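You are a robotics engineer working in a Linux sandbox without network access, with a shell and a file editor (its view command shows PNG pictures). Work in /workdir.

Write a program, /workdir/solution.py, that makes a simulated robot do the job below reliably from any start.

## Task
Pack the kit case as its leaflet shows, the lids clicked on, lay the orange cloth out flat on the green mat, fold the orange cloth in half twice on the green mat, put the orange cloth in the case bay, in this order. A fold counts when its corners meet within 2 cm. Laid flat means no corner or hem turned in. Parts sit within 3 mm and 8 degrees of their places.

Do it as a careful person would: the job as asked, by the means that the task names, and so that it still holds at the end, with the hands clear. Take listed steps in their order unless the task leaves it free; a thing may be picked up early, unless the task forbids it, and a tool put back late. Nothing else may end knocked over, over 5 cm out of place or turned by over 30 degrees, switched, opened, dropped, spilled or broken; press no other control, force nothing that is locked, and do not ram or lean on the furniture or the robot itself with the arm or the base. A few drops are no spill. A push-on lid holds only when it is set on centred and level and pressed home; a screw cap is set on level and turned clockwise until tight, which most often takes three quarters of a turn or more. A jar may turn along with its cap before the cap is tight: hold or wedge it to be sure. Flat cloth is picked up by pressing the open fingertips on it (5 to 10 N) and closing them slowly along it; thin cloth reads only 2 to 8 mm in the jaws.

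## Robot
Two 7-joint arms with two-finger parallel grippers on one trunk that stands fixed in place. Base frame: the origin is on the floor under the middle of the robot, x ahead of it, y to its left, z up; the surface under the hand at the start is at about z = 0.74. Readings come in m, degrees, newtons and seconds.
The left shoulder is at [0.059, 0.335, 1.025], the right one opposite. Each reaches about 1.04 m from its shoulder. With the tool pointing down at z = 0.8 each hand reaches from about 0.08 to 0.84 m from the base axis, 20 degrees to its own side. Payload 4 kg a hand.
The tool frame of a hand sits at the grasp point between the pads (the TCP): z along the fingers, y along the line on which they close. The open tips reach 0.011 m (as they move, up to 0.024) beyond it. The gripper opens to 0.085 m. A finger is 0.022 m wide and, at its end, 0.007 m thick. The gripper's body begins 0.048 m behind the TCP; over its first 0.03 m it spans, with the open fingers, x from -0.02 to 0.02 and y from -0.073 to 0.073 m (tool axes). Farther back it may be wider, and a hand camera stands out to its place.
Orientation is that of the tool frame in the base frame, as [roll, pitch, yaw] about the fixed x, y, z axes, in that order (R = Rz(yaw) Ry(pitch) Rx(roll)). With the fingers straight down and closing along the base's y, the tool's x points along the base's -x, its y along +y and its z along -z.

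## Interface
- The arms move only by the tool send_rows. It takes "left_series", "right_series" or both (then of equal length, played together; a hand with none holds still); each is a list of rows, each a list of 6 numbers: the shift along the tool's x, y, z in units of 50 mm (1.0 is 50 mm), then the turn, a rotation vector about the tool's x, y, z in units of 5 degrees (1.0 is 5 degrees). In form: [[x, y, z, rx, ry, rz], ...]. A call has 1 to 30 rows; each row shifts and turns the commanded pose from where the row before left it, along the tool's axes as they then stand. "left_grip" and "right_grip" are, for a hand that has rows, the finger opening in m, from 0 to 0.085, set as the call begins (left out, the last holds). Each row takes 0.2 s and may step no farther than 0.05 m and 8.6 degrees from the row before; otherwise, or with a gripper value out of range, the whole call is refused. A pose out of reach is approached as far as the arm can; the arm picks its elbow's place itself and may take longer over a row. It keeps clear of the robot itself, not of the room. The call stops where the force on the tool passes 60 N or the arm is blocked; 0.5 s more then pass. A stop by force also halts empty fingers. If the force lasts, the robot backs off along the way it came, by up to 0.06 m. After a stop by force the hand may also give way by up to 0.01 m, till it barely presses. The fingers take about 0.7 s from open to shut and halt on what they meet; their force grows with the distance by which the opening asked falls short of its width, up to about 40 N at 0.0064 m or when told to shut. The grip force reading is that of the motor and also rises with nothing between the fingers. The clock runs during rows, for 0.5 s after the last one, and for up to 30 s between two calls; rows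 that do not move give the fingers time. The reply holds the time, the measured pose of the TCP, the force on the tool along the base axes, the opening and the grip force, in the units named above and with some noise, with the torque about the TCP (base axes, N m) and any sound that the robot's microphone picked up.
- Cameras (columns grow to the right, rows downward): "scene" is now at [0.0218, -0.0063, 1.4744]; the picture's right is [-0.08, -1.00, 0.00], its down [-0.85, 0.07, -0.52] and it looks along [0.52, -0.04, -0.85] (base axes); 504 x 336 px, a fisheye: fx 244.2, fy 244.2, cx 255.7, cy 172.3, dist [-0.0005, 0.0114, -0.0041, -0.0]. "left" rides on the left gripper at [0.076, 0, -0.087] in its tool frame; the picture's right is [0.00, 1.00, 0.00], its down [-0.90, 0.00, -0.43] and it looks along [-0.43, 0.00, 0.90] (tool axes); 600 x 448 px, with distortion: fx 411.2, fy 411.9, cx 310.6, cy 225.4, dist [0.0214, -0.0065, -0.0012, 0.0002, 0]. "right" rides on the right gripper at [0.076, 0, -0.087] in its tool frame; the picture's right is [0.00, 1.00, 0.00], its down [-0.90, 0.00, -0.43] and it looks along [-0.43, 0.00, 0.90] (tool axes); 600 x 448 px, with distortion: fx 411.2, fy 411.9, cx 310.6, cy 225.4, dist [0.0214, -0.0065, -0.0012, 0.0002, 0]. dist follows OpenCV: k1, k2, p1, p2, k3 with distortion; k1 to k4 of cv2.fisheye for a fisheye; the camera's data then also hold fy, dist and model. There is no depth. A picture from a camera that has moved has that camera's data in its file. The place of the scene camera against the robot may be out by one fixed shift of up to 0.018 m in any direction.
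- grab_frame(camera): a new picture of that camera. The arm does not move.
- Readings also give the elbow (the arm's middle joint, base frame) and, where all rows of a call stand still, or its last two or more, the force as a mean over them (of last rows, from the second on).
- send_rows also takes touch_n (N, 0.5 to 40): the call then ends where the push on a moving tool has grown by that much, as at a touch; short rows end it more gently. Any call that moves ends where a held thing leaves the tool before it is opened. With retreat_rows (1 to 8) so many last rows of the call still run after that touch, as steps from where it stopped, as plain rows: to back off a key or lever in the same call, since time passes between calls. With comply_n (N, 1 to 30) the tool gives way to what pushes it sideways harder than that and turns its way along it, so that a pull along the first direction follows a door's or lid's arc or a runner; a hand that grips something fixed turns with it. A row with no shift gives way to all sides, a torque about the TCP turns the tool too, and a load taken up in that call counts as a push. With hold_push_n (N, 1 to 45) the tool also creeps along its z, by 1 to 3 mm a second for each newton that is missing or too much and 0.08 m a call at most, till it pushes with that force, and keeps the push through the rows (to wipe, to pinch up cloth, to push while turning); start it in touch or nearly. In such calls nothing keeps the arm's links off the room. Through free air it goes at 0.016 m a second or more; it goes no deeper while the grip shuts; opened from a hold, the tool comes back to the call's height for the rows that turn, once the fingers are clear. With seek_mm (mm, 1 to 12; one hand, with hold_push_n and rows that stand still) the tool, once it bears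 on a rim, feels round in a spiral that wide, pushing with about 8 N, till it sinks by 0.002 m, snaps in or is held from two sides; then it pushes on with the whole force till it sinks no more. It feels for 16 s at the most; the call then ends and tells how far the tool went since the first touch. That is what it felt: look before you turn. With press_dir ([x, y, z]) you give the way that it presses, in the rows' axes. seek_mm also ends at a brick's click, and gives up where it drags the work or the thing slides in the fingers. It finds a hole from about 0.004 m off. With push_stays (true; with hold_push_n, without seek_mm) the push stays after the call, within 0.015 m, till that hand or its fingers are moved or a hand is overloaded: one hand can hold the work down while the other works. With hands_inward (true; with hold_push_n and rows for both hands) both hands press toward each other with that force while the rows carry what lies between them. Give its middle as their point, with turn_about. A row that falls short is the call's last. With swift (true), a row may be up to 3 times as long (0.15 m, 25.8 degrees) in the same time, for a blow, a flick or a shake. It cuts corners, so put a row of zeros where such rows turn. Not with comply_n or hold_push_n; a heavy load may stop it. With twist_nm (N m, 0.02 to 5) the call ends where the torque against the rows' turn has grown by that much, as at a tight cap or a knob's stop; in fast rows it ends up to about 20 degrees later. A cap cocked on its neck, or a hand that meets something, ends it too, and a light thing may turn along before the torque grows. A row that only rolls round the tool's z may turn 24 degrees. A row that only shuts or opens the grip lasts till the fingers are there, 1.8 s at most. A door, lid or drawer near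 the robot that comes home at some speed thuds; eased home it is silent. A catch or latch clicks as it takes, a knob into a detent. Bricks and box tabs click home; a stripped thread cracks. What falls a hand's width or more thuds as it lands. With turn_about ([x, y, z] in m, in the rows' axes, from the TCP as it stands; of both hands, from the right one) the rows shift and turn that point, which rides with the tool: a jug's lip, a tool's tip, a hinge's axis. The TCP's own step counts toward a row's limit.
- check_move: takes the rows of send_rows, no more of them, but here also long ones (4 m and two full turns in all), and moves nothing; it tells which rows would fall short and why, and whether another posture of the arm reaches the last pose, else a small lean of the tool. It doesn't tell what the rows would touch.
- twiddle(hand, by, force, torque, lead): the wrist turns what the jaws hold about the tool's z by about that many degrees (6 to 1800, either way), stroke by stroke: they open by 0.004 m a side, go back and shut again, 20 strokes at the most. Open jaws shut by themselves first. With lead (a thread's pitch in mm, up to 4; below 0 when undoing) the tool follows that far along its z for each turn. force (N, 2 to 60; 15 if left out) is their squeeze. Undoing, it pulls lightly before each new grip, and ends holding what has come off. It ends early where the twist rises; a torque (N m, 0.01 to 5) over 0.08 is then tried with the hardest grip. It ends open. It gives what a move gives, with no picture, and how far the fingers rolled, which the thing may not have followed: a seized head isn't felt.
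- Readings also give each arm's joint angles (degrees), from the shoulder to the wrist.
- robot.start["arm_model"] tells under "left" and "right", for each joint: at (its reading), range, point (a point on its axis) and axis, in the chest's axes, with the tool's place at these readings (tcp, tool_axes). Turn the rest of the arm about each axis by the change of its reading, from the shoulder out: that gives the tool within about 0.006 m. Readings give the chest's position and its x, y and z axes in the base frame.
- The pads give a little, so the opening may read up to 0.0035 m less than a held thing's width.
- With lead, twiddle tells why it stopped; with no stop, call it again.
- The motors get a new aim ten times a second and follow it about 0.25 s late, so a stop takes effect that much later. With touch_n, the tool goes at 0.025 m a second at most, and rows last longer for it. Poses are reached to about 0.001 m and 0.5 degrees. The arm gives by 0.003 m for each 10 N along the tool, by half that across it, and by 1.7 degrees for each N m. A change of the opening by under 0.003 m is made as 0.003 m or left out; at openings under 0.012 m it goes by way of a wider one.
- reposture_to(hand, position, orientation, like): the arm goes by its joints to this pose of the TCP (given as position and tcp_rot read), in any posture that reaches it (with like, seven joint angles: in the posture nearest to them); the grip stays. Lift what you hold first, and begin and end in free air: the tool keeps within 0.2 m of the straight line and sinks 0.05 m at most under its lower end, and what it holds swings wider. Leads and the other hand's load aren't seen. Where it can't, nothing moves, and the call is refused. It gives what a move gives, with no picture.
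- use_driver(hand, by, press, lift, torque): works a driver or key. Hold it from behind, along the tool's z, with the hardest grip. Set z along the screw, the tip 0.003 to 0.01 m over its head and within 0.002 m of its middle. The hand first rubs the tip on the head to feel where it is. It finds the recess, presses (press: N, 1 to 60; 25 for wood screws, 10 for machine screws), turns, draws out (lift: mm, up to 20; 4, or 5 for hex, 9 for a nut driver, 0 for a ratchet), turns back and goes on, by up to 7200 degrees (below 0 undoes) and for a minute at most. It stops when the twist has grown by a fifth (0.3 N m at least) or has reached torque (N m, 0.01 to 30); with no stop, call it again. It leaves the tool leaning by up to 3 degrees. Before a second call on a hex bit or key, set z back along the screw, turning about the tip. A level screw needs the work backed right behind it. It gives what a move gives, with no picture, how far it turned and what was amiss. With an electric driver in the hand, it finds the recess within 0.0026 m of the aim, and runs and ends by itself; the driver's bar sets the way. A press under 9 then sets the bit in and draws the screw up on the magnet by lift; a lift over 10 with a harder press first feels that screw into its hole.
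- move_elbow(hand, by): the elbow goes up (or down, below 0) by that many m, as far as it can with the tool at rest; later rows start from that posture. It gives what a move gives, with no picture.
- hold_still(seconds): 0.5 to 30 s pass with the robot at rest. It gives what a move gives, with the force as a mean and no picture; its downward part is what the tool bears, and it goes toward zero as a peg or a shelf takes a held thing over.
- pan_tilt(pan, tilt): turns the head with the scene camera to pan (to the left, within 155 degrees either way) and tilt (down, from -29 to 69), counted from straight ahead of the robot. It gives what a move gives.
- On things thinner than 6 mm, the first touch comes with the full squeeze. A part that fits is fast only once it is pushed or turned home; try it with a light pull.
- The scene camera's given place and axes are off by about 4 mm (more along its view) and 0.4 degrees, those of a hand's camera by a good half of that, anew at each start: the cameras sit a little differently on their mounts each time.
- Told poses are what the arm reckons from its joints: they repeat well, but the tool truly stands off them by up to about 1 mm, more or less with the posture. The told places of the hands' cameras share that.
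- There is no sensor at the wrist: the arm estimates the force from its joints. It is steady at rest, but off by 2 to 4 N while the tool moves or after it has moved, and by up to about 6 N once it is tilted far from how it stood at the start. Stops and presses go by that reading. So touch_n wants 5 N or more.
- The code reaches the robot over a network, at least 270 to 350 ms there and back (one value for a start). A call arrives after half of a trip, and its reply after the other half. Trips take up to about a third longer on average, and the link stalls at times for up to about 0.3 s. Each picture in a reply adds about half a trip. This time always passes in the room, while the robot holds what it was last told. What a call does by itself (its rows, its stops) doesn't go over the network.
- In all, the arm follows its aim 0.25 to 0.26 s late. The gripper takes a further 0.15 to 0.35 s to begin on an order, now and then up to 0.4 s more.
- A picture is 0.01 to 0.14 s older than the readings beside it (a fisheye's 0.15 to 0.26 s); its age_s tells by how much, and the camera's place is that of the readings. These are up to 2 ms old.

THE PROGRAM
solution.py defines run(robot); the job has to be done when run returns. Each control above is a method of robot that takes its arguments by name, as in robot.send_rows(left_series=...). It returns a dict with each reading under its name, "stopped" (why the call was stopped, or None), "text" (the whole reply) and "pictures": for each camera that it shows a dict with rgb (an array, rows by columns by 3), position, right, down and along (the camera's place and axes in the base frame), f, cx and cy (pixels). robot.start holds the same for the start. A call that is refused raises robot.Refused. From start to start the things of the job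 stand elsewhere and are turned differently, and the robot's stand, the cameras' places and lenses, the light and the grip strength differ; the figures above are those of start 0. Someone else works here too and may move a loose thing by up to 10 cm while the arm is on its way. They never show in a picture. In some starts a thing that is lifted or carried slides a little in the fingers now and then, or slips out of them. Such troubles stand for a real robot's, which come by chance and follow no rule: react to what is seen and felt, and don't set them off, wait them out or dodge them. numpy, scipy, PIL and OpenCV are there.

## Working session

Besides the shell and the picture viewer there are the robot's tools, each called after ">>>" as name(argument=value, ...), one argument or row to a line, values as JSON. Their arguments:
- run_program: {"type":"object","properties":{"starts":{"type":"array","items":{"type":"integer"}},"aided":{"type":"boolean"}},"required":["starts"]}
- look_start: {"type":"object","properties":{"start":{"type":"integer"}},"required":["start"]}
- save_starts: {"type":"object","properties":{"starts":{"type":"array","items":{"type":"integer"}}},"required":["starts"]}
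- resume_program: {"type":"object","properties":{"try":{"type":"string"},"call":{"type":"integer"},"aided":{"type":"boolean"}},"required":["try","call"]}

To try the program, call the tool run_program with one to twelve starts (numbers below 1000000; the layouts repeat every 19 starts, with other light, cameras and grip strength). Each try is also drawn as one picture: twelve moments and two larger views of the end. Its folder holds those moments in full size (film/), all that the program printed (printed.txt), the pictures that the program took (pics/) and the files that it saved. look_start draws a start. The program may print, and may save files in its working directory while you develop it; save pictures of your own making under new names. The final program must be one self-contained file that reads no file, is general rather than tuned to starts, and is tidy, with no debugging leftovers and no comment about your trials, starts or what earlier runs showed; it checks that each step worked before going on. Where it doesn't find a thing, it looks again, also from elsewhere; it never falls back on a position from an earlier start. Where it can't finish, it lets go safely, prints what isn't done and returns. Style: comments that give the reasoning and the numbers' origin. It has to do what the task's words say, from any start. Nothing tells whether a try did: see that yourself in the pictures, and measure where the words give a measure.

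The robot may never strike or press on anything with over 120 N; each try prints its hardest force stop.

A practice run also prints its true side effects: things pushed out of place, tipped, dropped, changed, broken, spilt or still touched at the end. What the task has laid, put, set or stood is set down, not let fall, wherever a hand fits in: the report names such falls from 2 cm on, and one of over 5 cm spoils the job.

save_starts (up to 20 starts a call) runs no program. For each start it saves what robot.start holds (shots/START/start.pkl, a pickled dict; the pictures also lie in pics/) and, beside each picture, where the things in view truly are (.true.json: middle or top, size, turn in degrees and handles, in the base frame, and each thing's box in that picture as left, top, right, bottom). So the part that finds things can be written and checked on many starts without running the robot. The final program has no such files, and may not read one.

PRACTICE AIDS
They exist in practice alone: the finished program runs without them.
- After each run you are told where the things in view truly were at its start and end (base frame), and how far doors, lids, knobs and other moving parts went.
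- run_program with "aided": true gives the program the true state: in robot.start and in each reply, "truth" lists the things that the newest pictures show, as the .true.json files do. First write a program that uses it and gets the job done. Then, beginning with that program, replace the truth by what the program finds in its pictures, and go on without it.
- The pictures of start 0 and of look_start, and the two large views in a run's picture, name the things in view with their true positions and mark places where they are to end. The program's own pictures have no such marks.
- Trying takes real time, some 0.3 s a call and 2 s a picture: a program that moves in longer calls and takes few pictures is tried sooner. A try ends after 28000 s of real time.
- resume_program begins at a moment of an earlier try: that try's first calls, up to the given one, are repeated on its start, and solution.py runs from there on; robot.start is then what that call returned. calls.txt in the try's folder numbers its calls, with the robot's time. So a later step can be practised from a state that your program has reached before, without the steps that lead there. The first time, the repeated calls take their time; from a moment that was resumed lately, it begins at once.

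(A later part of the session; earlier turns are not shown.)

View /workdir/v/b.png

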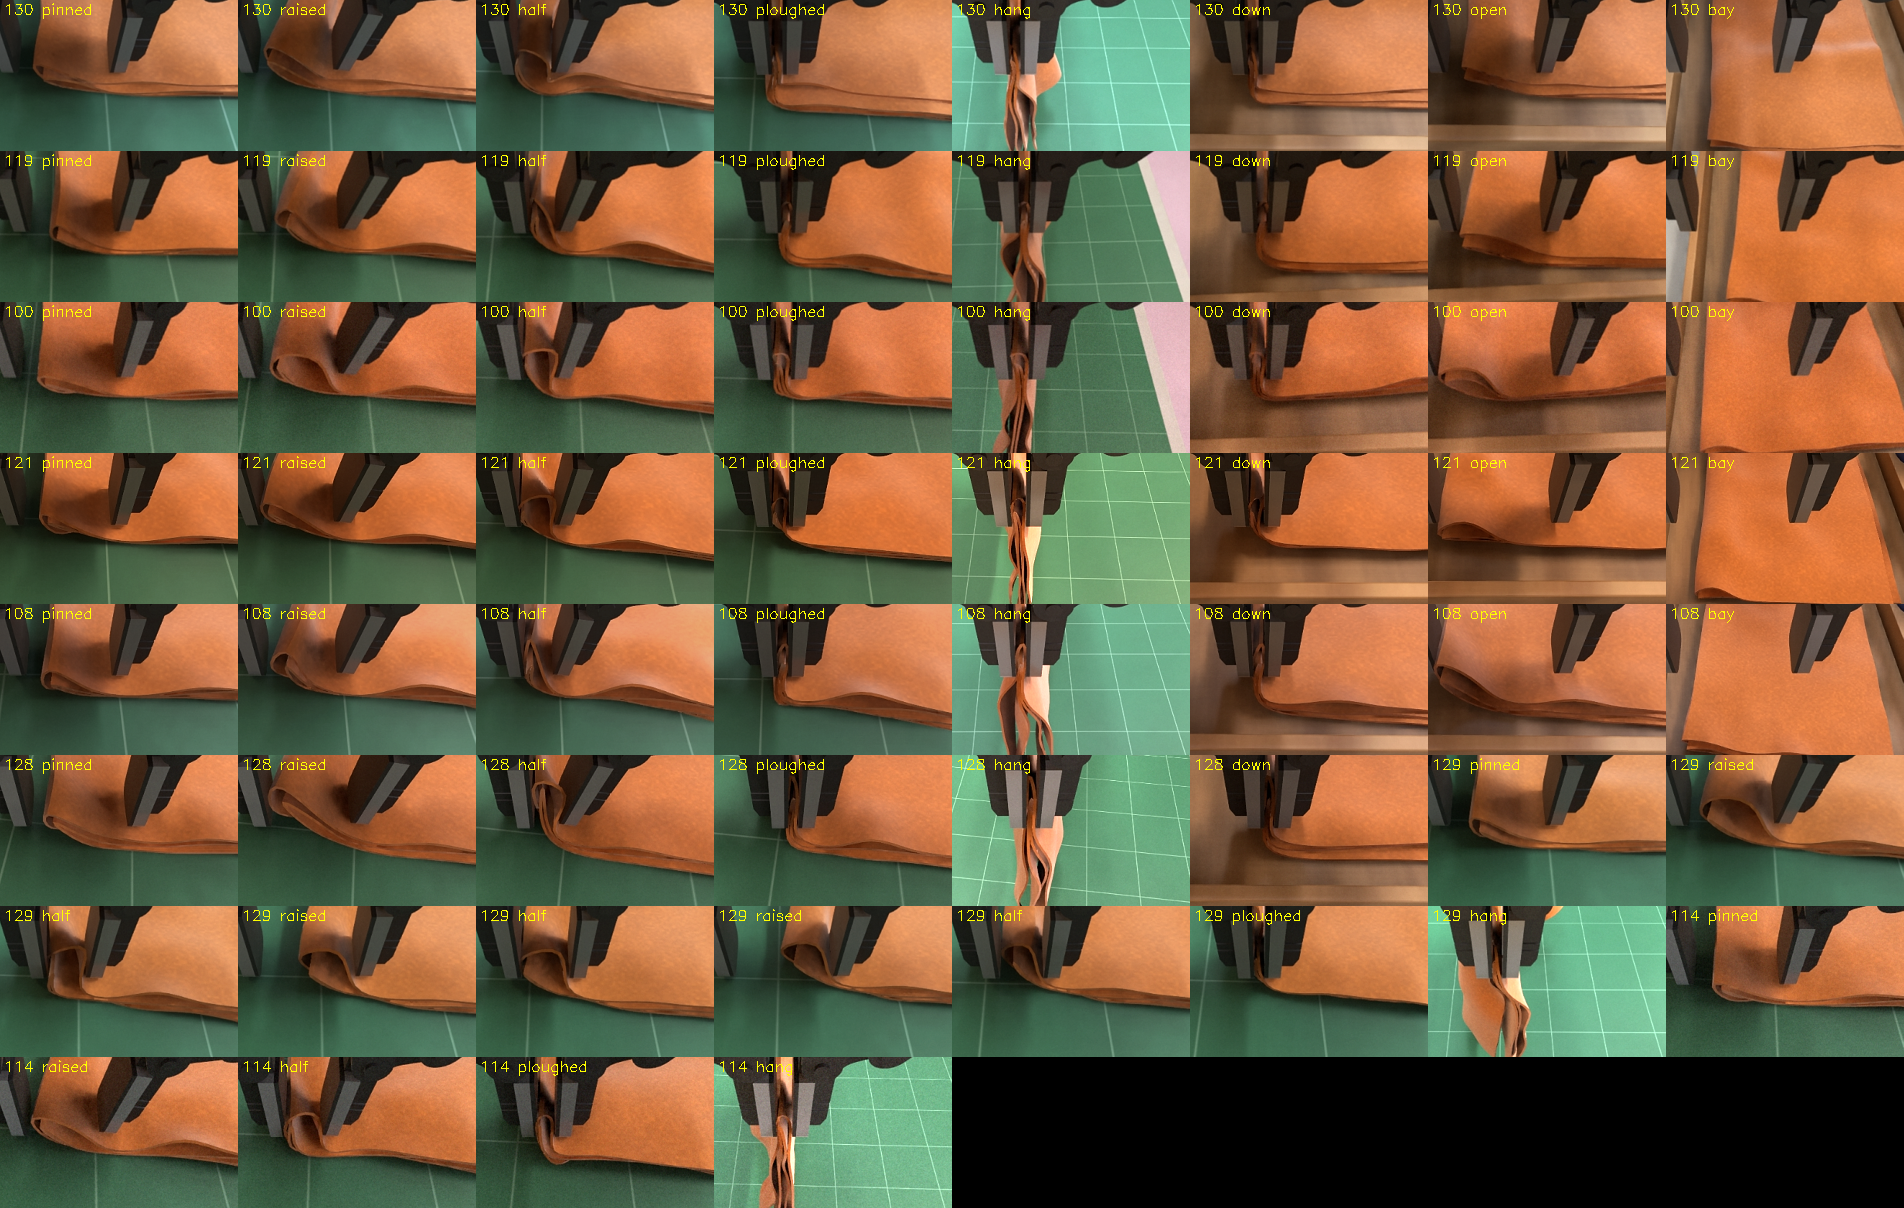

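```bash
cd /workdir && wc -l src/*.py && cat src/40_cloth.py
```

```text
   67 src/00_head.py
  200 src/10_motion.py
  249 src/20_vision.py
  201 src/25_things.py
   75 src/28_eyes.py
  267 src/30_kit.py
  126 src/35_outline.py
  649 src/40_cloth.py
   30 src/90_main.py
 1864 total
# ---------------------------------------------------------------------------------- handling the cloth

JAWS = 0.046                                # less cloth between the pads may be too stiff to buckle up
BITE = 0.040                                # from a corner to the pinch; nearer, its tip would stay curled
PRESS = 9                                   # newtons on the cloth while the jaws close
FIRM = 12                                   # the same on two layers: friction has to buckle the lower too
GIVE = 0.0006                               # metres that the hand must rise to shed a newton of that push
RIDGE = 0.0014, 0.02                        # what the jaws read on a ridge of cloth; a bare hem reads less
BOTH_LAYERS = 0.0034                        # a ridge of one layer reads up to 3 mm, one of two 4 to 6
TENT = 0.045                                # a slope of 1 in 3 lifts the lower layer into the other jaws
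INSET = 0.016                               # hem to the middle of a finger, which is 22 mm wide
NARROW = CLOTH[0] / 4 - 0.020               # half the spacing of the hands on the folded cloth
FOLDED = vec(CLOTH[1], CLOTH[0] / 2), CLOTH / 2     # its size after each fold
FLAP = 0.027                                # so much of the folded cloth is taken into the jaws
ARCHED = 0.008                              # four flat layers read 4 to 6.5 mm, an arch of the top one 9
CREASE = 50                                 # degrees by which a fold is bent back to keep it raised
BACK = 18                                   # the lean at which the bend takes as much from either half
ROUNDS = 1                                  # how often the folding is begun, at the most
CAMERAS_OUT = {'left': 270, 'right': -270}  # hands side by side, jaws closing along x
CAMERAS_AHEAD = {'left': 180, 'right': -180}    # jaws closing along the line between the hands


class Cloth:
    """Spreads, folds and stows the cloth.  All three use one move: pinch it at two points, let it
    hang from them so that its own weight straightens it, and lay it down trailing behind them.
    """

    def __init__(self, arms, eyes, mat, kit):
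        self.arms, self.eyes, self.mat, self.kit = arms, eyes, mat, kit
        self.edge = mat[0] - MAT[0] / 2 - 0.015         # the bench ends just before the mat
        self.plan = Plan((self.edge, mat[1] - 0.32), mat + vec(0.30, 0.32), 0.001)
        self.missed = []                                # corners that could not be pinched
        self.rounds, self.folds, self.off_mat = 1, 0, False
        self.start_afresh()

    @property
    def case(self):
        return self.kit.case

    def start_afresh(self, draped=()):
        """Forget what was tried.  Sides and corners are noted by their inward bearings."""
        self.draped, self.last_gain, self.best_area = list(draped), 0, 0

    # ---- looking

    def outline(self, views, plan):
        return Outline(views, [view.colour('cloth') * ~self.case.covers(view) for view in views], plan)

    def look(self):
        """From over the mat, and from further places while some or all of the cloth is out of view."""
        self.arms.rise(HANDS, 0.82)
        self.arms.move({'left': self.arms.rest('left'), 'right': self.eyes.above('right', self.mat)},
                       dict.fromkeys(HANDS, WIDE), speed=0.24, settle=1)
        views, outline = [self.eyes.look('right')], None
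        for shift in ((-0.12, -0.12), (-0.12, 0.12), (0.08, 0)):
            place = self.mat + shift
            with contextlib.suppress(Trouble):
                outline = self.outline(views, self.plan)
                hidden = outline.points[outline.cut_off & (outline.points[:, 0] > self.edge + 0.005)]
                if not len(hidden):
                    break
                place = np.clip(hidden[len(hidden) // 2], self.mat - 0.12, self.mat + 0.12)
            views.append(self.eyes.overhead('right', place))
        for hand in HANDS:
            self.arms.keep_posture(hand)
        return outline or self.outline(views, self.plan)

    def on_mat(self, sheet):
        corners = sheet.xy + turned(rectangle(sheet.size), sheet.yaw)
        return (abs(corners - self.mat) < MAT / 2).all()

    @staticmethod
    def neat(sheet, size):
        """Halves that miss each other by 2 cm add 1 cm to the size, and the outline reads 2 mm large.

        A fold that stands up takes away from the size.
        """
        excess = sheet.size - 0.002 - size
        return sheet.flaw < 0.015 and -0.008 < excess[0] < 0.008 and -0.025 < excess[1] < 0.008

    # ---- moves

    def press_on(self, spots, opening, force=PRESS, clear=0.02):
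        self.arms.move({hand: shifted(p, z=clear) for hand, p in spots.items()},
                       dict.fromkeys(spots, opening), speed=0.12)
        for hand, p in spots.items():
            self.arms.go(hand, shifted(p, z=-0.01), speed=0.025, touch_n=5)
        self.keep_pressing(spots, force)

    def keep_pressing(self, hands, force=PRESS):
        self.arms.play({hand: [self.arms.pose(hand)] * 3 for hand in hands}, hold_push_n=force)

    def lift_and_shut(self, hands):
        self.arms.move({hand: shifted(self.arms.pose(hand), z=0.015) for hand in hands},
                       dict.fromkeys(hands, 0), speed=0.05)

    def holds(self, hands):
        return all(RIDGE[0] < self.arms.width(hand) < RIDGE[1] for hand in hands)

    def check_hold(self, hands):
        if not self.holds(hands):
            raise Trouble('the cloth is not in the jaws')

    def squeeze(self, hands, force):
        """Shut on several layers.  Fingers that drag on the bench stall short of the inner ones,
        so the push is taken off first.  Any stop does that too, and more would lift them off.
        """
        arms = self.arms
        arms.move({hand: shifted(arms.pose(hand), z=GIVE * force + 0.004) for hand in hands},
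                  speed=0.02, settle=1, slips=0)
        arms.hold(dict.fromkeys(hands, 0), 2)
        say('GRIP', [arms.width(hand) for hand in hands])

    def undo(self, hands):
        """A bad pinch is opened under pressure, which smooths it out."""
        self.keep_pressing(hands)
        self.arms.hold(dict.fromkeys(hands, JAWS + 0.004), 3, hold_push_n=PRESS)
        raise Trouble('the pinch did not take the cloth rightly')

    def pinch(self, spots):
        """Press on the cloth and close along it.  The slow closing leaves the grip loose, so the
        last of it is a plain one.
        """
        self.press_on(spots, JAWS)
        self.arms.hold(dict.fromkeys(spots, 0.009), 2, hold_push_n=PRESS)
        self.arms.hold(dict.fromkeys(spots, 0), 2)
        say('GRIP', [self.arms.width(hand) for hand in spots])
        if not self.holds(spots):
            self.undo(spots)
        self.lift_and_shut(spots)
        self.check_hold(spots)

    def pinch_both_layers(self, spots):
        """At the hems the lower layer lies flat, and would slide aside rather than buckle up.

        At the fold it cannot.  So the right hand pinches there first and draws the line up into
        a tent, against the left fingers that pin its other end.  These then close on both layers.
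        """
        arms = self.arms
        self.press_on(spots, JAWS, FIRM)
        arms.hold({'right': 0.014}, 2, hold_push_n=FIRM)
        self.squeeze(['right'], FIRM)
        if not self.holds(['right']):
            self.undo(HANDS)
        right, line = arms.pose('right'), spots['left'][:2] - spots['right'][:2]
        for height in (TENT, TENT + 0.02, TENT + 0.04):
            arms.play({'left': [arms.pose('left')] * 2}, hold_push_n=FIRM, push_stays=True)
            # The ridge's crest, 15 mm up in the jaws, goes on an arc about the pinned end.
            inward = 1 - np.sqrt(1 - ((height + 0.015) / norm(line)) ** 2)
            arms.go('right', shifted(right, inward * line, height), speed=0.08, settle=1)
            say('PIC', 'tent')
            arms.hold({'left': 0.014}, 2, hold_push_n=FIRM)
            say('PIC', 'closed')
            self.squeeze(['left'], FIRM)
            self.lift_and_shut(['left'])
            say('GRIP', 'lifted', [arms.width(hand) for hand in HANDS])
            if BOTH_LAYERS < arms.width('left') or height > TENT + 0.03:
                break
            say('PIC', 'thin')
            arms.go('left', shifted(arms.pose('left'), z=-0.03), speed=0.025, touch_n=5)
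            self.keep_pressing(['left'])
            arms.hold({'left': JAWS + 0.002}, 3, hold_push_n=PRESS)
        self.check_hold(HANDS)

    def come_over(self, at, opening):
        """To 6 cm over a pair of spots.  at(z, wider) gives it; the hands come in wide apart."""
        self.arms.move({hand: reachable(hand, p) for hand, p in at(0.89, 0.035).items()},
                       dict.fromkeys(HANDS, opening), speed=0.24)
        line = unit((at(TABLE, 0)['left'] - at(TABLE, 0)['right'])[:2])
        spots = {hand: reachable(hand, p, line if opening else None) for hand, p in at(TABLE, 0).items()}
        self.arms.move({hand: reachable(hand, shifted(p, z=0.06)) for hand, p in spots.items()})
        return spots

    def let_go(self, hands=HANDS):
        arms = self.arms
        arms.hold({hand: np.clip(arms.width(hand), 0.03, WIDE) for hand in hands}, 2)
        arms.move({hand: reachable(hand, shifted(arms.pose(hand), (0.01, 0), 0.075)) for hand in hands}, speed=0.1)

    @staticmethod
    def pair(xy, z, half, across=90, tilt=0, yaws=CAMERAS_OUT):
        """The hands at the ends of a level bar that points from the right one to the left one.

        They turn with the bar, and tilt away from each other to make room for their wrists.
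        """
        way = heading(across)
        return {hand: pose(xy + SIDE[hand] * half * way, z, yaws[hand] + across - 90, -SIDE[hand] * lean * way)
                for hand, lean in zip(HANDS, np.broadcast_to(tilt, 2))}

    @staticmethod
    def room_tilt(half):
        """The tilt that keeps two grippers apart, however they are turned."""
        return np.interp(half, [0.05, 0.07], [18, 10])

    def carry(self, *stops, speed=0.15, settle=0, **options):
        """Through these pairs of poses.  The bar turns about its middle, so it keeps its length."""
        def as_bar(pair):
            left, right = pair['left'], pair['right']
            span = left[:2] - right[:2]
            return vec(*(left + right)[:2] / 2, 90 + wrap(bearing(span) - 90), norm(span) / 2, *left[2:], *right[2:])

        def as_pair(bar):
            end = bar[3] * heading(bar[2])
            return {'left': reachable('left', vec(*bar[:2] + end, *bar[4:8])),
                    'right': reachable('right', vec(*bar[:2] - end, *bar[8:]))}

        path = [{hand: self.arms.pose(hand) for hand in HANDS}]
        for first, last in itertools.pairwise(map(as_bar, path + list(stops))):
            fine = [as_pair(first + share * (last - first)) for share in np.linspace(0, 1, 7)]
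            count = max(sum(rows_between(a[hand], b[hand], speed) for a, b in itertools.pairwise(fine))
                        for hand in HANDS)
            path += [as_pair(first + share * (last - first))
                     for share in np.linspace(0, 1, max(int(np.ceil(count)), 1) + 1)[1:]]
        path = path[1:] + path[-1:] * settle
        return self.arms.play({hand: [pair[hand] for pair in path] for hand in HANDS}, **options)

    def past_edge(self, y, half, tilt, yaws=CAMERAS_OUT):
        """The pair of poses at x past the bench's edge, with the fingers pointing back or ahead."""
        def at(x, z, lean=0, half=half):
            pair = self.pair(vec(self.edge + x, y), z, half, 90, tilt, yaws)
            return {hand: reachable(hand, p + vec(0, 0, 0, 0, lean, 0), vec(1, 0) if lean else None)
                    for hand, p in pair.items()}

        return at

    def draw_over_edge(self, at, hang, end, lean=0):
        """Hang the cloth before the bench and draw it up over the edge, which strokes it flat."""
        self.check_hold(HANDS)
        self.carry(at(-0.04, TABLE + hang + 0.015, lean))
        self.carry(at(-0.04, min(TABLE + hang / 3 + 0.015, 0.85), lean), at(0.035, 0.778, lean), speed=0.14)
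        self.carry(at(end - 0.015, 0.765, lean), speed=0.12)

    def slide(self, outline, xy, across, stops):
        """Press on the cloth at two points of the line through xy, and slide xy through the stops.

        Shut fingertips grip the cloth better than the mat does, so it goes along with them.  A stop
        is a place and the line's bearing there.  On the way the fingers part a little, against ripples.
        """
        offset, half = outline.chord(xy, across)
        half = np.clip(half, 0.06, 0.105)
        tilt = np.interp(half, [0.06, 0.10], [15, 0])

        def at(xy, across, z, wider):
            return self.pair(xy + offset * heading(across), z, half + wider, across, tilt, CAMERAS_AHEAD)

        self.press_on(self.come_over(functools.partial(at, xy, across), 0), 0)
        for count, stop in enumerate(stops, 1):
            self.carry(at(*stop, TABLE, 0.003 * count), speed=0.07, settle=1, hold_push_n=PRESS)
        self.arms.rise(HANDS, 0.82, speed=0.1)

    # ---- spreading

    @staticmethod
    def grip_on(hand, corner, depth):
        """Where to pinch a corner: best along its bisector.  Both fingers have to touch, so the hand
        can lean only about the line on which they close; it is turned where that would not reach.
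        """
        def grip(turn):
            yaw = 180 * SIDE[hand] + wrap(CAMERAS_OUT[hand] + corner.inward + turn - 180)
            p = pose(corner.xy + depth * heading(corner.inward), TABLE, yaw)
            if yaw_room(hand, p) < 20:
                p[3] -= 180 * np.sign(p[3] - 180 * SIDE[hand])
            return reachable(hand, p, along=heading(p[3]))

        return min(map(grip, (0, 30, -30, 60, -60, 90)), key=lambda p: max(norm(p[4:]), 15))

    def choose_corners(self, outline, laid):
        """The two points most likely to be the ends of one side, one for each hand."""
        corners = [corner for corner in outline.corners() if self.case.distance(corner.xy) > 0.03]
        if len(corners) < 2:
            raise Trouble('the cloth shows no two corners')
        if laid:
            # What hung lowest came over the edge last, and the lowest point is always a corner.
            corners.sort(key=lambda corner: corner.xy[0])
            corners[0] = corners[0]._replace(score=0.5 + corners[0].score / 2)

        @functools.cache
        def promise(hand, index):
            corner = corners[index]
            misses = sum(norm(corner.xy - place) < 0.025 for place in self.missed)
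            lean = norm(reachable(hand, pose(corner.xy, TABLE, 0))[4:])
            return corner.score * 0.4 ** misses / (1 + (lean / 22) ** 4)
< truncated lines 293-361 >
...    at = self.past_edge(middle[1], half, self.room_tilt(half), yaws)
        self.draw_over_edge(at, CLOTH[0], end)
        # Let go under tension, it would jump.
        self.carry(at(end, TABLE + 0.008, half=0.98 * half), speed=0.1, settle=1)
        self.let_go()
        self.start_afresh([0])

    def note_turn(self, angle):
        self.draped = [wrap(inward + angle) for inward in self.draped]

    def turn(self, outline, angle):
        """Turn the cloth about its middle and bring that to the mat's."""
        self.slide(outline, outline.middle, 90 - angle / 2, [(self.mat - vec(0.03, 0), 90 + angle / 2)])
        self.note_turn(angle)

    def drape(self, outline, inward):
        """Push the near part over the bench's edge and draw it back, pinned down all the while.

        Hanging, whatever was turned in falls open, and the edge strokes it flat on the way back.
        """
        rear = ((outline.points - outline.middle) @ heading(inward)).max()
        back = self.edge + 0.045 + CLOTH[0] - 0.55 * rear
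        self.draped.append(inward)
        self.slide(outline, outline.middle + 0.45 * rear * heading(inward), inward + 90,
                   [(vec(x, self.mat[1]), 90) for x in (self.edge + 0.03, back)])
        self.note_turn(-inward)

    def flatten(self, outline, sheet):
        """Take the next step toward a flat cloth.  False if none is needed."""
        def count(noted, flaw, within=45):
            return sum(abs(wrap(flaw.inward - inward)) < within for inward in noted)

        share = outline.area / CLOTH.prod()
        if share > self.best_area + 0.02:
            self.best_area, self.last_gain = share, max(len(self.draped) - 1, 0)
        sides, corners = outline.flaws(sheet)
        say('FLAWS', [(round(f.inward), round(f.missing * 1000)) for f in sides + corners], np.round(self.draped), self.last_gain)
        # A blunt corner may be turned in.  If it stays so after a drape, it is only puckered.
        unproven = [corner.inward for corner in corners
                    if corner.missing > 0.007 and not count(self.draped, corner, 70) or corner.missing > 0.014]
        sides = [side for side in sides if (side.missing > 0.008 or count(unproven, side, 70))
                 and not count(self.draped[self.last_gain:], side)]
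        if share > 0.54 and sides:
            inward = min(sides, key=lambda side: abs(side.inward) + 200 * count(self.draped, side)).inward
            if abs(inward) < 30:
                self.drape(outline, inward)
            else:
                self.turn(outline, -inward if abs(inward) < 110 else -90 * np.sign(inward))
        elif sheet.flaw > 0.02 or (sheet.size < CLOTH - 0.010).any():
            self.spread(self.choose_corners(outline, bool(self.draped)))
        elif abs(sheet.yaw) > 20 or not self.on_mat(sheet):
            self.turn(outline, -sheet.yaw)
        else:
            return False
        return True

    # ---- folding

    def topple(self, sweep=0.04, rise=0.004):
        """Open, and sweep the standing ridge over with the rear fingers."""
        arms = self.arms
        arms.hold(dict.fromkeys(HANDS, 0.025), 2)
        arms.move({hand: reachable(hand, shifted(arms.pose(hand), (sweep, 0), rise), vec(1, 0)) for hand in HANDS},
                  speed=0.04)
        arms.rise(HANDS, 0.82)

    def fold_once(self, outline, sheet):
        """Lifted by its middle the cloth hangs in two equal halves, and is laid down so.

        The lower half goes the longer way round the bend at the fingertips and comes short by
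        that.  Fingers that point back along the cloth make the bend, and so the loss, smaller.
        """
        hang, half = CLOTH[0] / 2, CLOTH[1] / 2 - INSET
        xy, across = outline.halving_line(sheet, sheet.yaw)
        self.pinch(self.come_over(lambda z, wider: self.pair(xy, z, half + wider, across), JAWS))
        self.folds = 1
        self.carry(self.pair(xy, TABLE + hang + 0.03, half, across))
        at = self.past_edge(self.mat[1] + 0.03, half, 0)
        self.draw_over_edge(at, hang, hang + 0.03, -35)
        self.carry(at(hang + 0.03, 0.755, -35), speed=0.08, settle=1)
        self.topple()

    def fold_again(self, outline, sheet):
        """The same with two layers.  The pinch kinks the outer one outward; the fingertips skim
        the bench, which irons the kink out and leaves the pile snug.
        """
        hang, tilts = CLOTH[1] / 2, (15, 4)
        xy, across = outline.halving_line(sheet, sheet.yaw)
        right, left = vec(INSET, -INSET) + outline.crossings(xy, across)
        xy, half = xy + (left + right) / 2 * heading(across), (left - right) / 2
        self.pinch_both_layers(self.come_over(lambda z, wider: self.pair(xy, z, half + wider, across, tilts), JAWS))
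        self.folds = 2
        say('PIC', 'pinched')
        self.carry(self.pair(xy, TABLE + hang + 0.03, half, across, tilts))
        at, end = self.past_edge(self.mat[1] + 0.05, half, tilts), max(hang + 0.05, 0.6 - self.edge)
        self.carry(at(-0.06, TABLE + hang + 0.015, -BACK))
        self.check_hold(HANDS)
        self.carry(at(-0.06, 0.753, -BACK), at(-0.02, 0.749, -BACK), speed=0.12)
        self.carry(at(0.02, 0.749, -BACK), at(end, 0.749, -BACK), speed=0.07, settle=1)
        say('PIC', 'laid')
        # Creased backward in slack jaws, the fold's edge stays a little raised for the next grip.
        self.arms.hold(dict.fromkeys(HANDS, 0.007), 3)
        self.carry(at(end, 0.749), at(end - 0.002, 0.7525, CREASE / 2), at(end - 0.003, 0.755, CREASE), settle=8)
        say('PIC', 'creased')
        self.carry(at(end, 0.753))
        self.arms.move(at(end + 0.006, 0.757), dict.fromkeys(HANDS, 0.03), speed=0.03, settle=2)
        self.arms.rise(HANDS, 0.79, speed=0.08)
        say('PIC', 'clear')

    # ---- stowing

    def work_far_finger(self, hands, widths, follow):
        """Set these openings in turn.  The hands follow, so that the near fingers hardly move.

        A follow of 1 keeps those quite still.  What is over that drags the pile along, and then
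        the other hand goes with it.
        """
        arms = self.arms
        for before, width in itertools.pairwise(widths):
            paths = {}
            for hand in HANDS:
                across = arms.frame(hand)[1][:, 1]
                shift = across * np.sign(across[0]) * (width - before) / 2 * (follow - (hand not in hands))
                paths[hand] = [shifted(arms.pose(hand), shift[:2], shift[2])]
            arms.play(paths, dict.fromkeys(hands, width))

    def plough(self, hand):
        """The near finger pins the pile down; the far one ploughs under its edge and bends that up."""
        widths = np.linspace(FLAP + 0.009, 0, 5)
        self.work_far_finger([hand], widths[:3], 4 / 3)
        say('PIC', 'half') if hand == 'left' else 0
        if UNPIN and hand == 'left':
            self.arms.go(hand, shifted(self.arms.pose(hand), z=GIVE * PRESS + 0.0025), speed=0.02, settle=1, slips=0)
            self.work_far_finger([hand], widths[2:], 0.9)
            self.arms.hold({hand: 0}, 2)
            say('GRIP', self.arms.width(hand))
            return
        self.work_far_finger([hand], widths[2:], 4 / 3)
        self.squeeze([hand], PRESS)

    def unbend(self, hands):
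        """The plough's reverse.  With the pile pinned, its layers cannot slip as the edge comes down."""
        self.keep_pressing(hands)
        self.work_far_finger(hands, np.linspace(0.005, FLAP + 0.009, 4), 0.8)

    def take_folded(self, sheet):
        """Take all four layers by the far edge, which is the fold; a pinch would lift the top ones only.

        The right hand goes first, for there the first fold ties the layers together.  It lifts
        the edge, so that at the loose hems the other finger passes under it.
        """
        arms, across = self.arms, 90 + wrap(sheet.yaw - 90, 180)
        way, opening = heading(across - 90), FLAP + 0.009
        xy = sheet.xy + way * (CLOTH[1] / 2 - sheet.size[1] / 2 - FLAP + opening / 2)

        def at(z, wider):
            # A lean of 2 degrees keeps the far fingers low, while the near ones ride on the pile.
            return {hand: p - vec(0, 0, 0, 0, *2 * way)
                    for hand, p in self.pair(xy, z, NARROW + wider, across, 6).items()}

        self.press_on(self.come_over(at, opening), opening)
        say('PIC', 'pinned')
        self.plough('right')
        say('PIC', 'right')
        for again in (True, True, False):
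            arms.go('right', shifted(arms.pose('right'), -0.012 * way, 0.015), speed=0.04, settle=1)
            self.keep_pressing(['left'])
            say('PIC', 'raised')
            self.plough('left')
            if arms.width('left') < ARCHED or not again:
                break
            say('PIC', 'arched')
            self.unbend(['left'])
        if not self.holds(HANDS):
            self.topple(FLAP, 0.012)
            raise Trouble('the fingers did not get under the cloth')
        say('PIC', 'ploughed')
        self.carry(self.pair(xy - way * opening / 2, 0.90, NARROW, across, 6))
        say('PIC', 'hang')

    def stow(self, sheet):
        """Draw the folded cloth in over the lids.  Only its hem brushes them, which sets it trailing."""
        def at(x, z):
            return self.pair(self.case.at(vec(x, 0.003)), z, NARROW, 90 + self.case.yaw, 6)

        self.arms.park(['right'])
        self.kit.find_case()
        self.take_folded(sheet)
        self.off_mat = True
        self.carry(at(-0.145, 0.90))
        self.check_hold(HANDS)
        self.carry(at(-0.135, 0.862), at(-0.085, 0.858), at(-0.05, 0.835), at(-0.02, 0.81), speed=0.1)
        self.carry(at(0.015, 0.78), at(BAY_MIDDLE[0] + CLOTH[1] / 4 - FLAP, 0.757), speed=0.06, settle=1)
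        say('PIC', 'down')
        self.arms.go('right', shifted(self.arms.pose('right'), z=0.003), 0.032, settle=4)
        if PRESSED:
            self.unbend(['left'])
        else:
            self.arms.hold({'left': 0.048}, 2)
        say('PIC', 'open')
        self.arms.rise(HANDS, 0.82, speed=0.08)
        say('PIC', 'bay')

    def by_the_case(self):
        """The outline of the cloth on the case, whose wood has its hue but only half its saturation."""
        self.arms.park(['right'])
        view = self.eyes.overhead('left', self.case.xy, WIDE)
        mask = cv2.morphologyEx(view.colour('cloth') * (view.saturation > 0.6), cv2.MORPH_OPEN, np.ones((5, 5)))
        return Outline([view], [mask], Plan(self.case.xy - 0.3, self.case.xy + 0.25, 0.001), TABLE + 0.015)

    def stowed(self, outline):
        sheet = outline.sheet()
        say('BAY', sheet.size.round(4), round(sheet.flaw, 4), (abs(self.case.local(outline.points) - BAY_MIDDLE) - BAY / 2).max(0).round(4))
        return ((abs(self.case.local(outline.points) - BAY_MIDDLE) < BAY / 2 + 0.003).all()
                and self.neat(sheet, CLOTH / 2))

    def fetch(self, outline):
        """Bring it back to the mat, by a spot that is well inside it and 5 cm clear of the woodwork."""
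        xy = outline.plan.xy
        free = (abs(self.case.local(xy) - BAY_MIDDLE) < BAY / 2 - 0.05).all(-1) | (self.case.distance(xy) > 0.05)
        spot, depth = outline.plan.best(free * cv2.distanceTransform(outline.mask, cv2.DIST_L2, 3))
        if not depth:
            raise Trouble('the cloth lies where the fingers do not fit')
        grip = reachable('left', pose(spot, TABLE, 270 + self.case.yaw), heading(self.case.yaw + 90))
        self.arms.go('left', shifted(grip, z=0.1), JAWS)
        self.pinch({'left': grip})
        self.put_down()

    def put_down(self):
        """Whatever hangs in a hand is laid on the mat before the fingers open."""
        arms = self.arms
        holding = [hand for hand in HANDS if 0.0005 < arms.width(hand) < 0.015]
        if any(arms.pose(hand)[2] > 0.785 or self.case.distance(arms.pose(hand)[:2]) < 0.1 for hand in holding):
            half = np.clip(norm(arms.pose('left')[:2] - arms.pose('right')[:2]) / 2,
                           0.05, 0.2 if len(holding) == 2 else 0.08)
            yaws, tilt = {hand: arms.pose(hand)[3] for hand in HANDS}, self.room_tilt(half)
            with contextlib.suppress(Trouble):      # an arm at a joint's end can still go back
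                arms.rise(HANDS, 1.05)
            self.carry(self.pair(self.mat - vec(0.12, 0), 1.05, half, 90, tilt, yaws),
                       self.pair(self.mat + vec(0.10, 0), 0.76, half, 90, tilt, yaws))
        self.let_go()

    # ---- all of it

    def start_over(self, reason):
        """A fold cannot be put right in part: pushed layers spring back.  It is spread out again."""
        self.rounds += self.folds > 0
        if self.rounds > ROUNDS:
            raise Defeat(reason)
        say('STEP', 'redo')
        self.folds = 0
        self.start_afresh([0])

    def step(self):
        """Look, and do what comes after what is seen; a step that failed is thereby repeated.

        True once the cloth lies in the bay.
        """
        if self.off_mat:
            self.off_mat = False
            outline = self.by_the_case()
            if self.folds == 2 and self.stowed(outline):
                return True
            if self.case.distance(outline.middle) < 0.1:
                self.start_over('the cloth does not lie neatly in the bay')
                self.fetch(outline)
        self.off_mat = True                     # stays so if the look fails: then the case is tried
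        outline = self.look()
        self.off_mat = False
        sheet = outline.sheet()
        say('SHEET', round(outline.area / CLOTH.prod(), 3), sheet.xy.round(4), round(sheet.yaw, 1), sheet.size.round(4), round(sheet.flaw, 4))
        if self.folds and not (self.on_mat(sheet) and self.neat(sheet, FOLDED[self.folds - 1])):
            self.start_over('the halves of the cloth do not meet')
        if self.folds == 2:
            self.stow(sheet)
        elif self.folds and abs(sheet.yaw) > 20:
            # Clockwise, which brings the loose corners to the left and the first fold to the right.
            self.turn(outline, -(sheet.yaw % 180) if abs(sheet.yaw) > 70 else -sheet.yaw)
        elif self.folds:
            self.fold_again(outline, sheet)
        elif not self.flatten(outline, sheet):
            self.fold_once(outline, sheet)
        return False

    def finish(self):
        """A round takes up to 20 steps.  Eight troubles in a row mean that nothing is changing."""
        troubles = 0
        for _ in range(10 + 20 * ROUNDS):
            try:
                if self.step():
                    return
                troubles = 0
            except Trouble as trouble:
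                say('TROUBLE', trouble)
                with contextlib.suppress(Trouble):
                    self.put_down()
                troubles += 1
                if troubles == 8:
                    raise Defeat(trouble) from trouble
        raise Defeat('the cloth does not come right')
```

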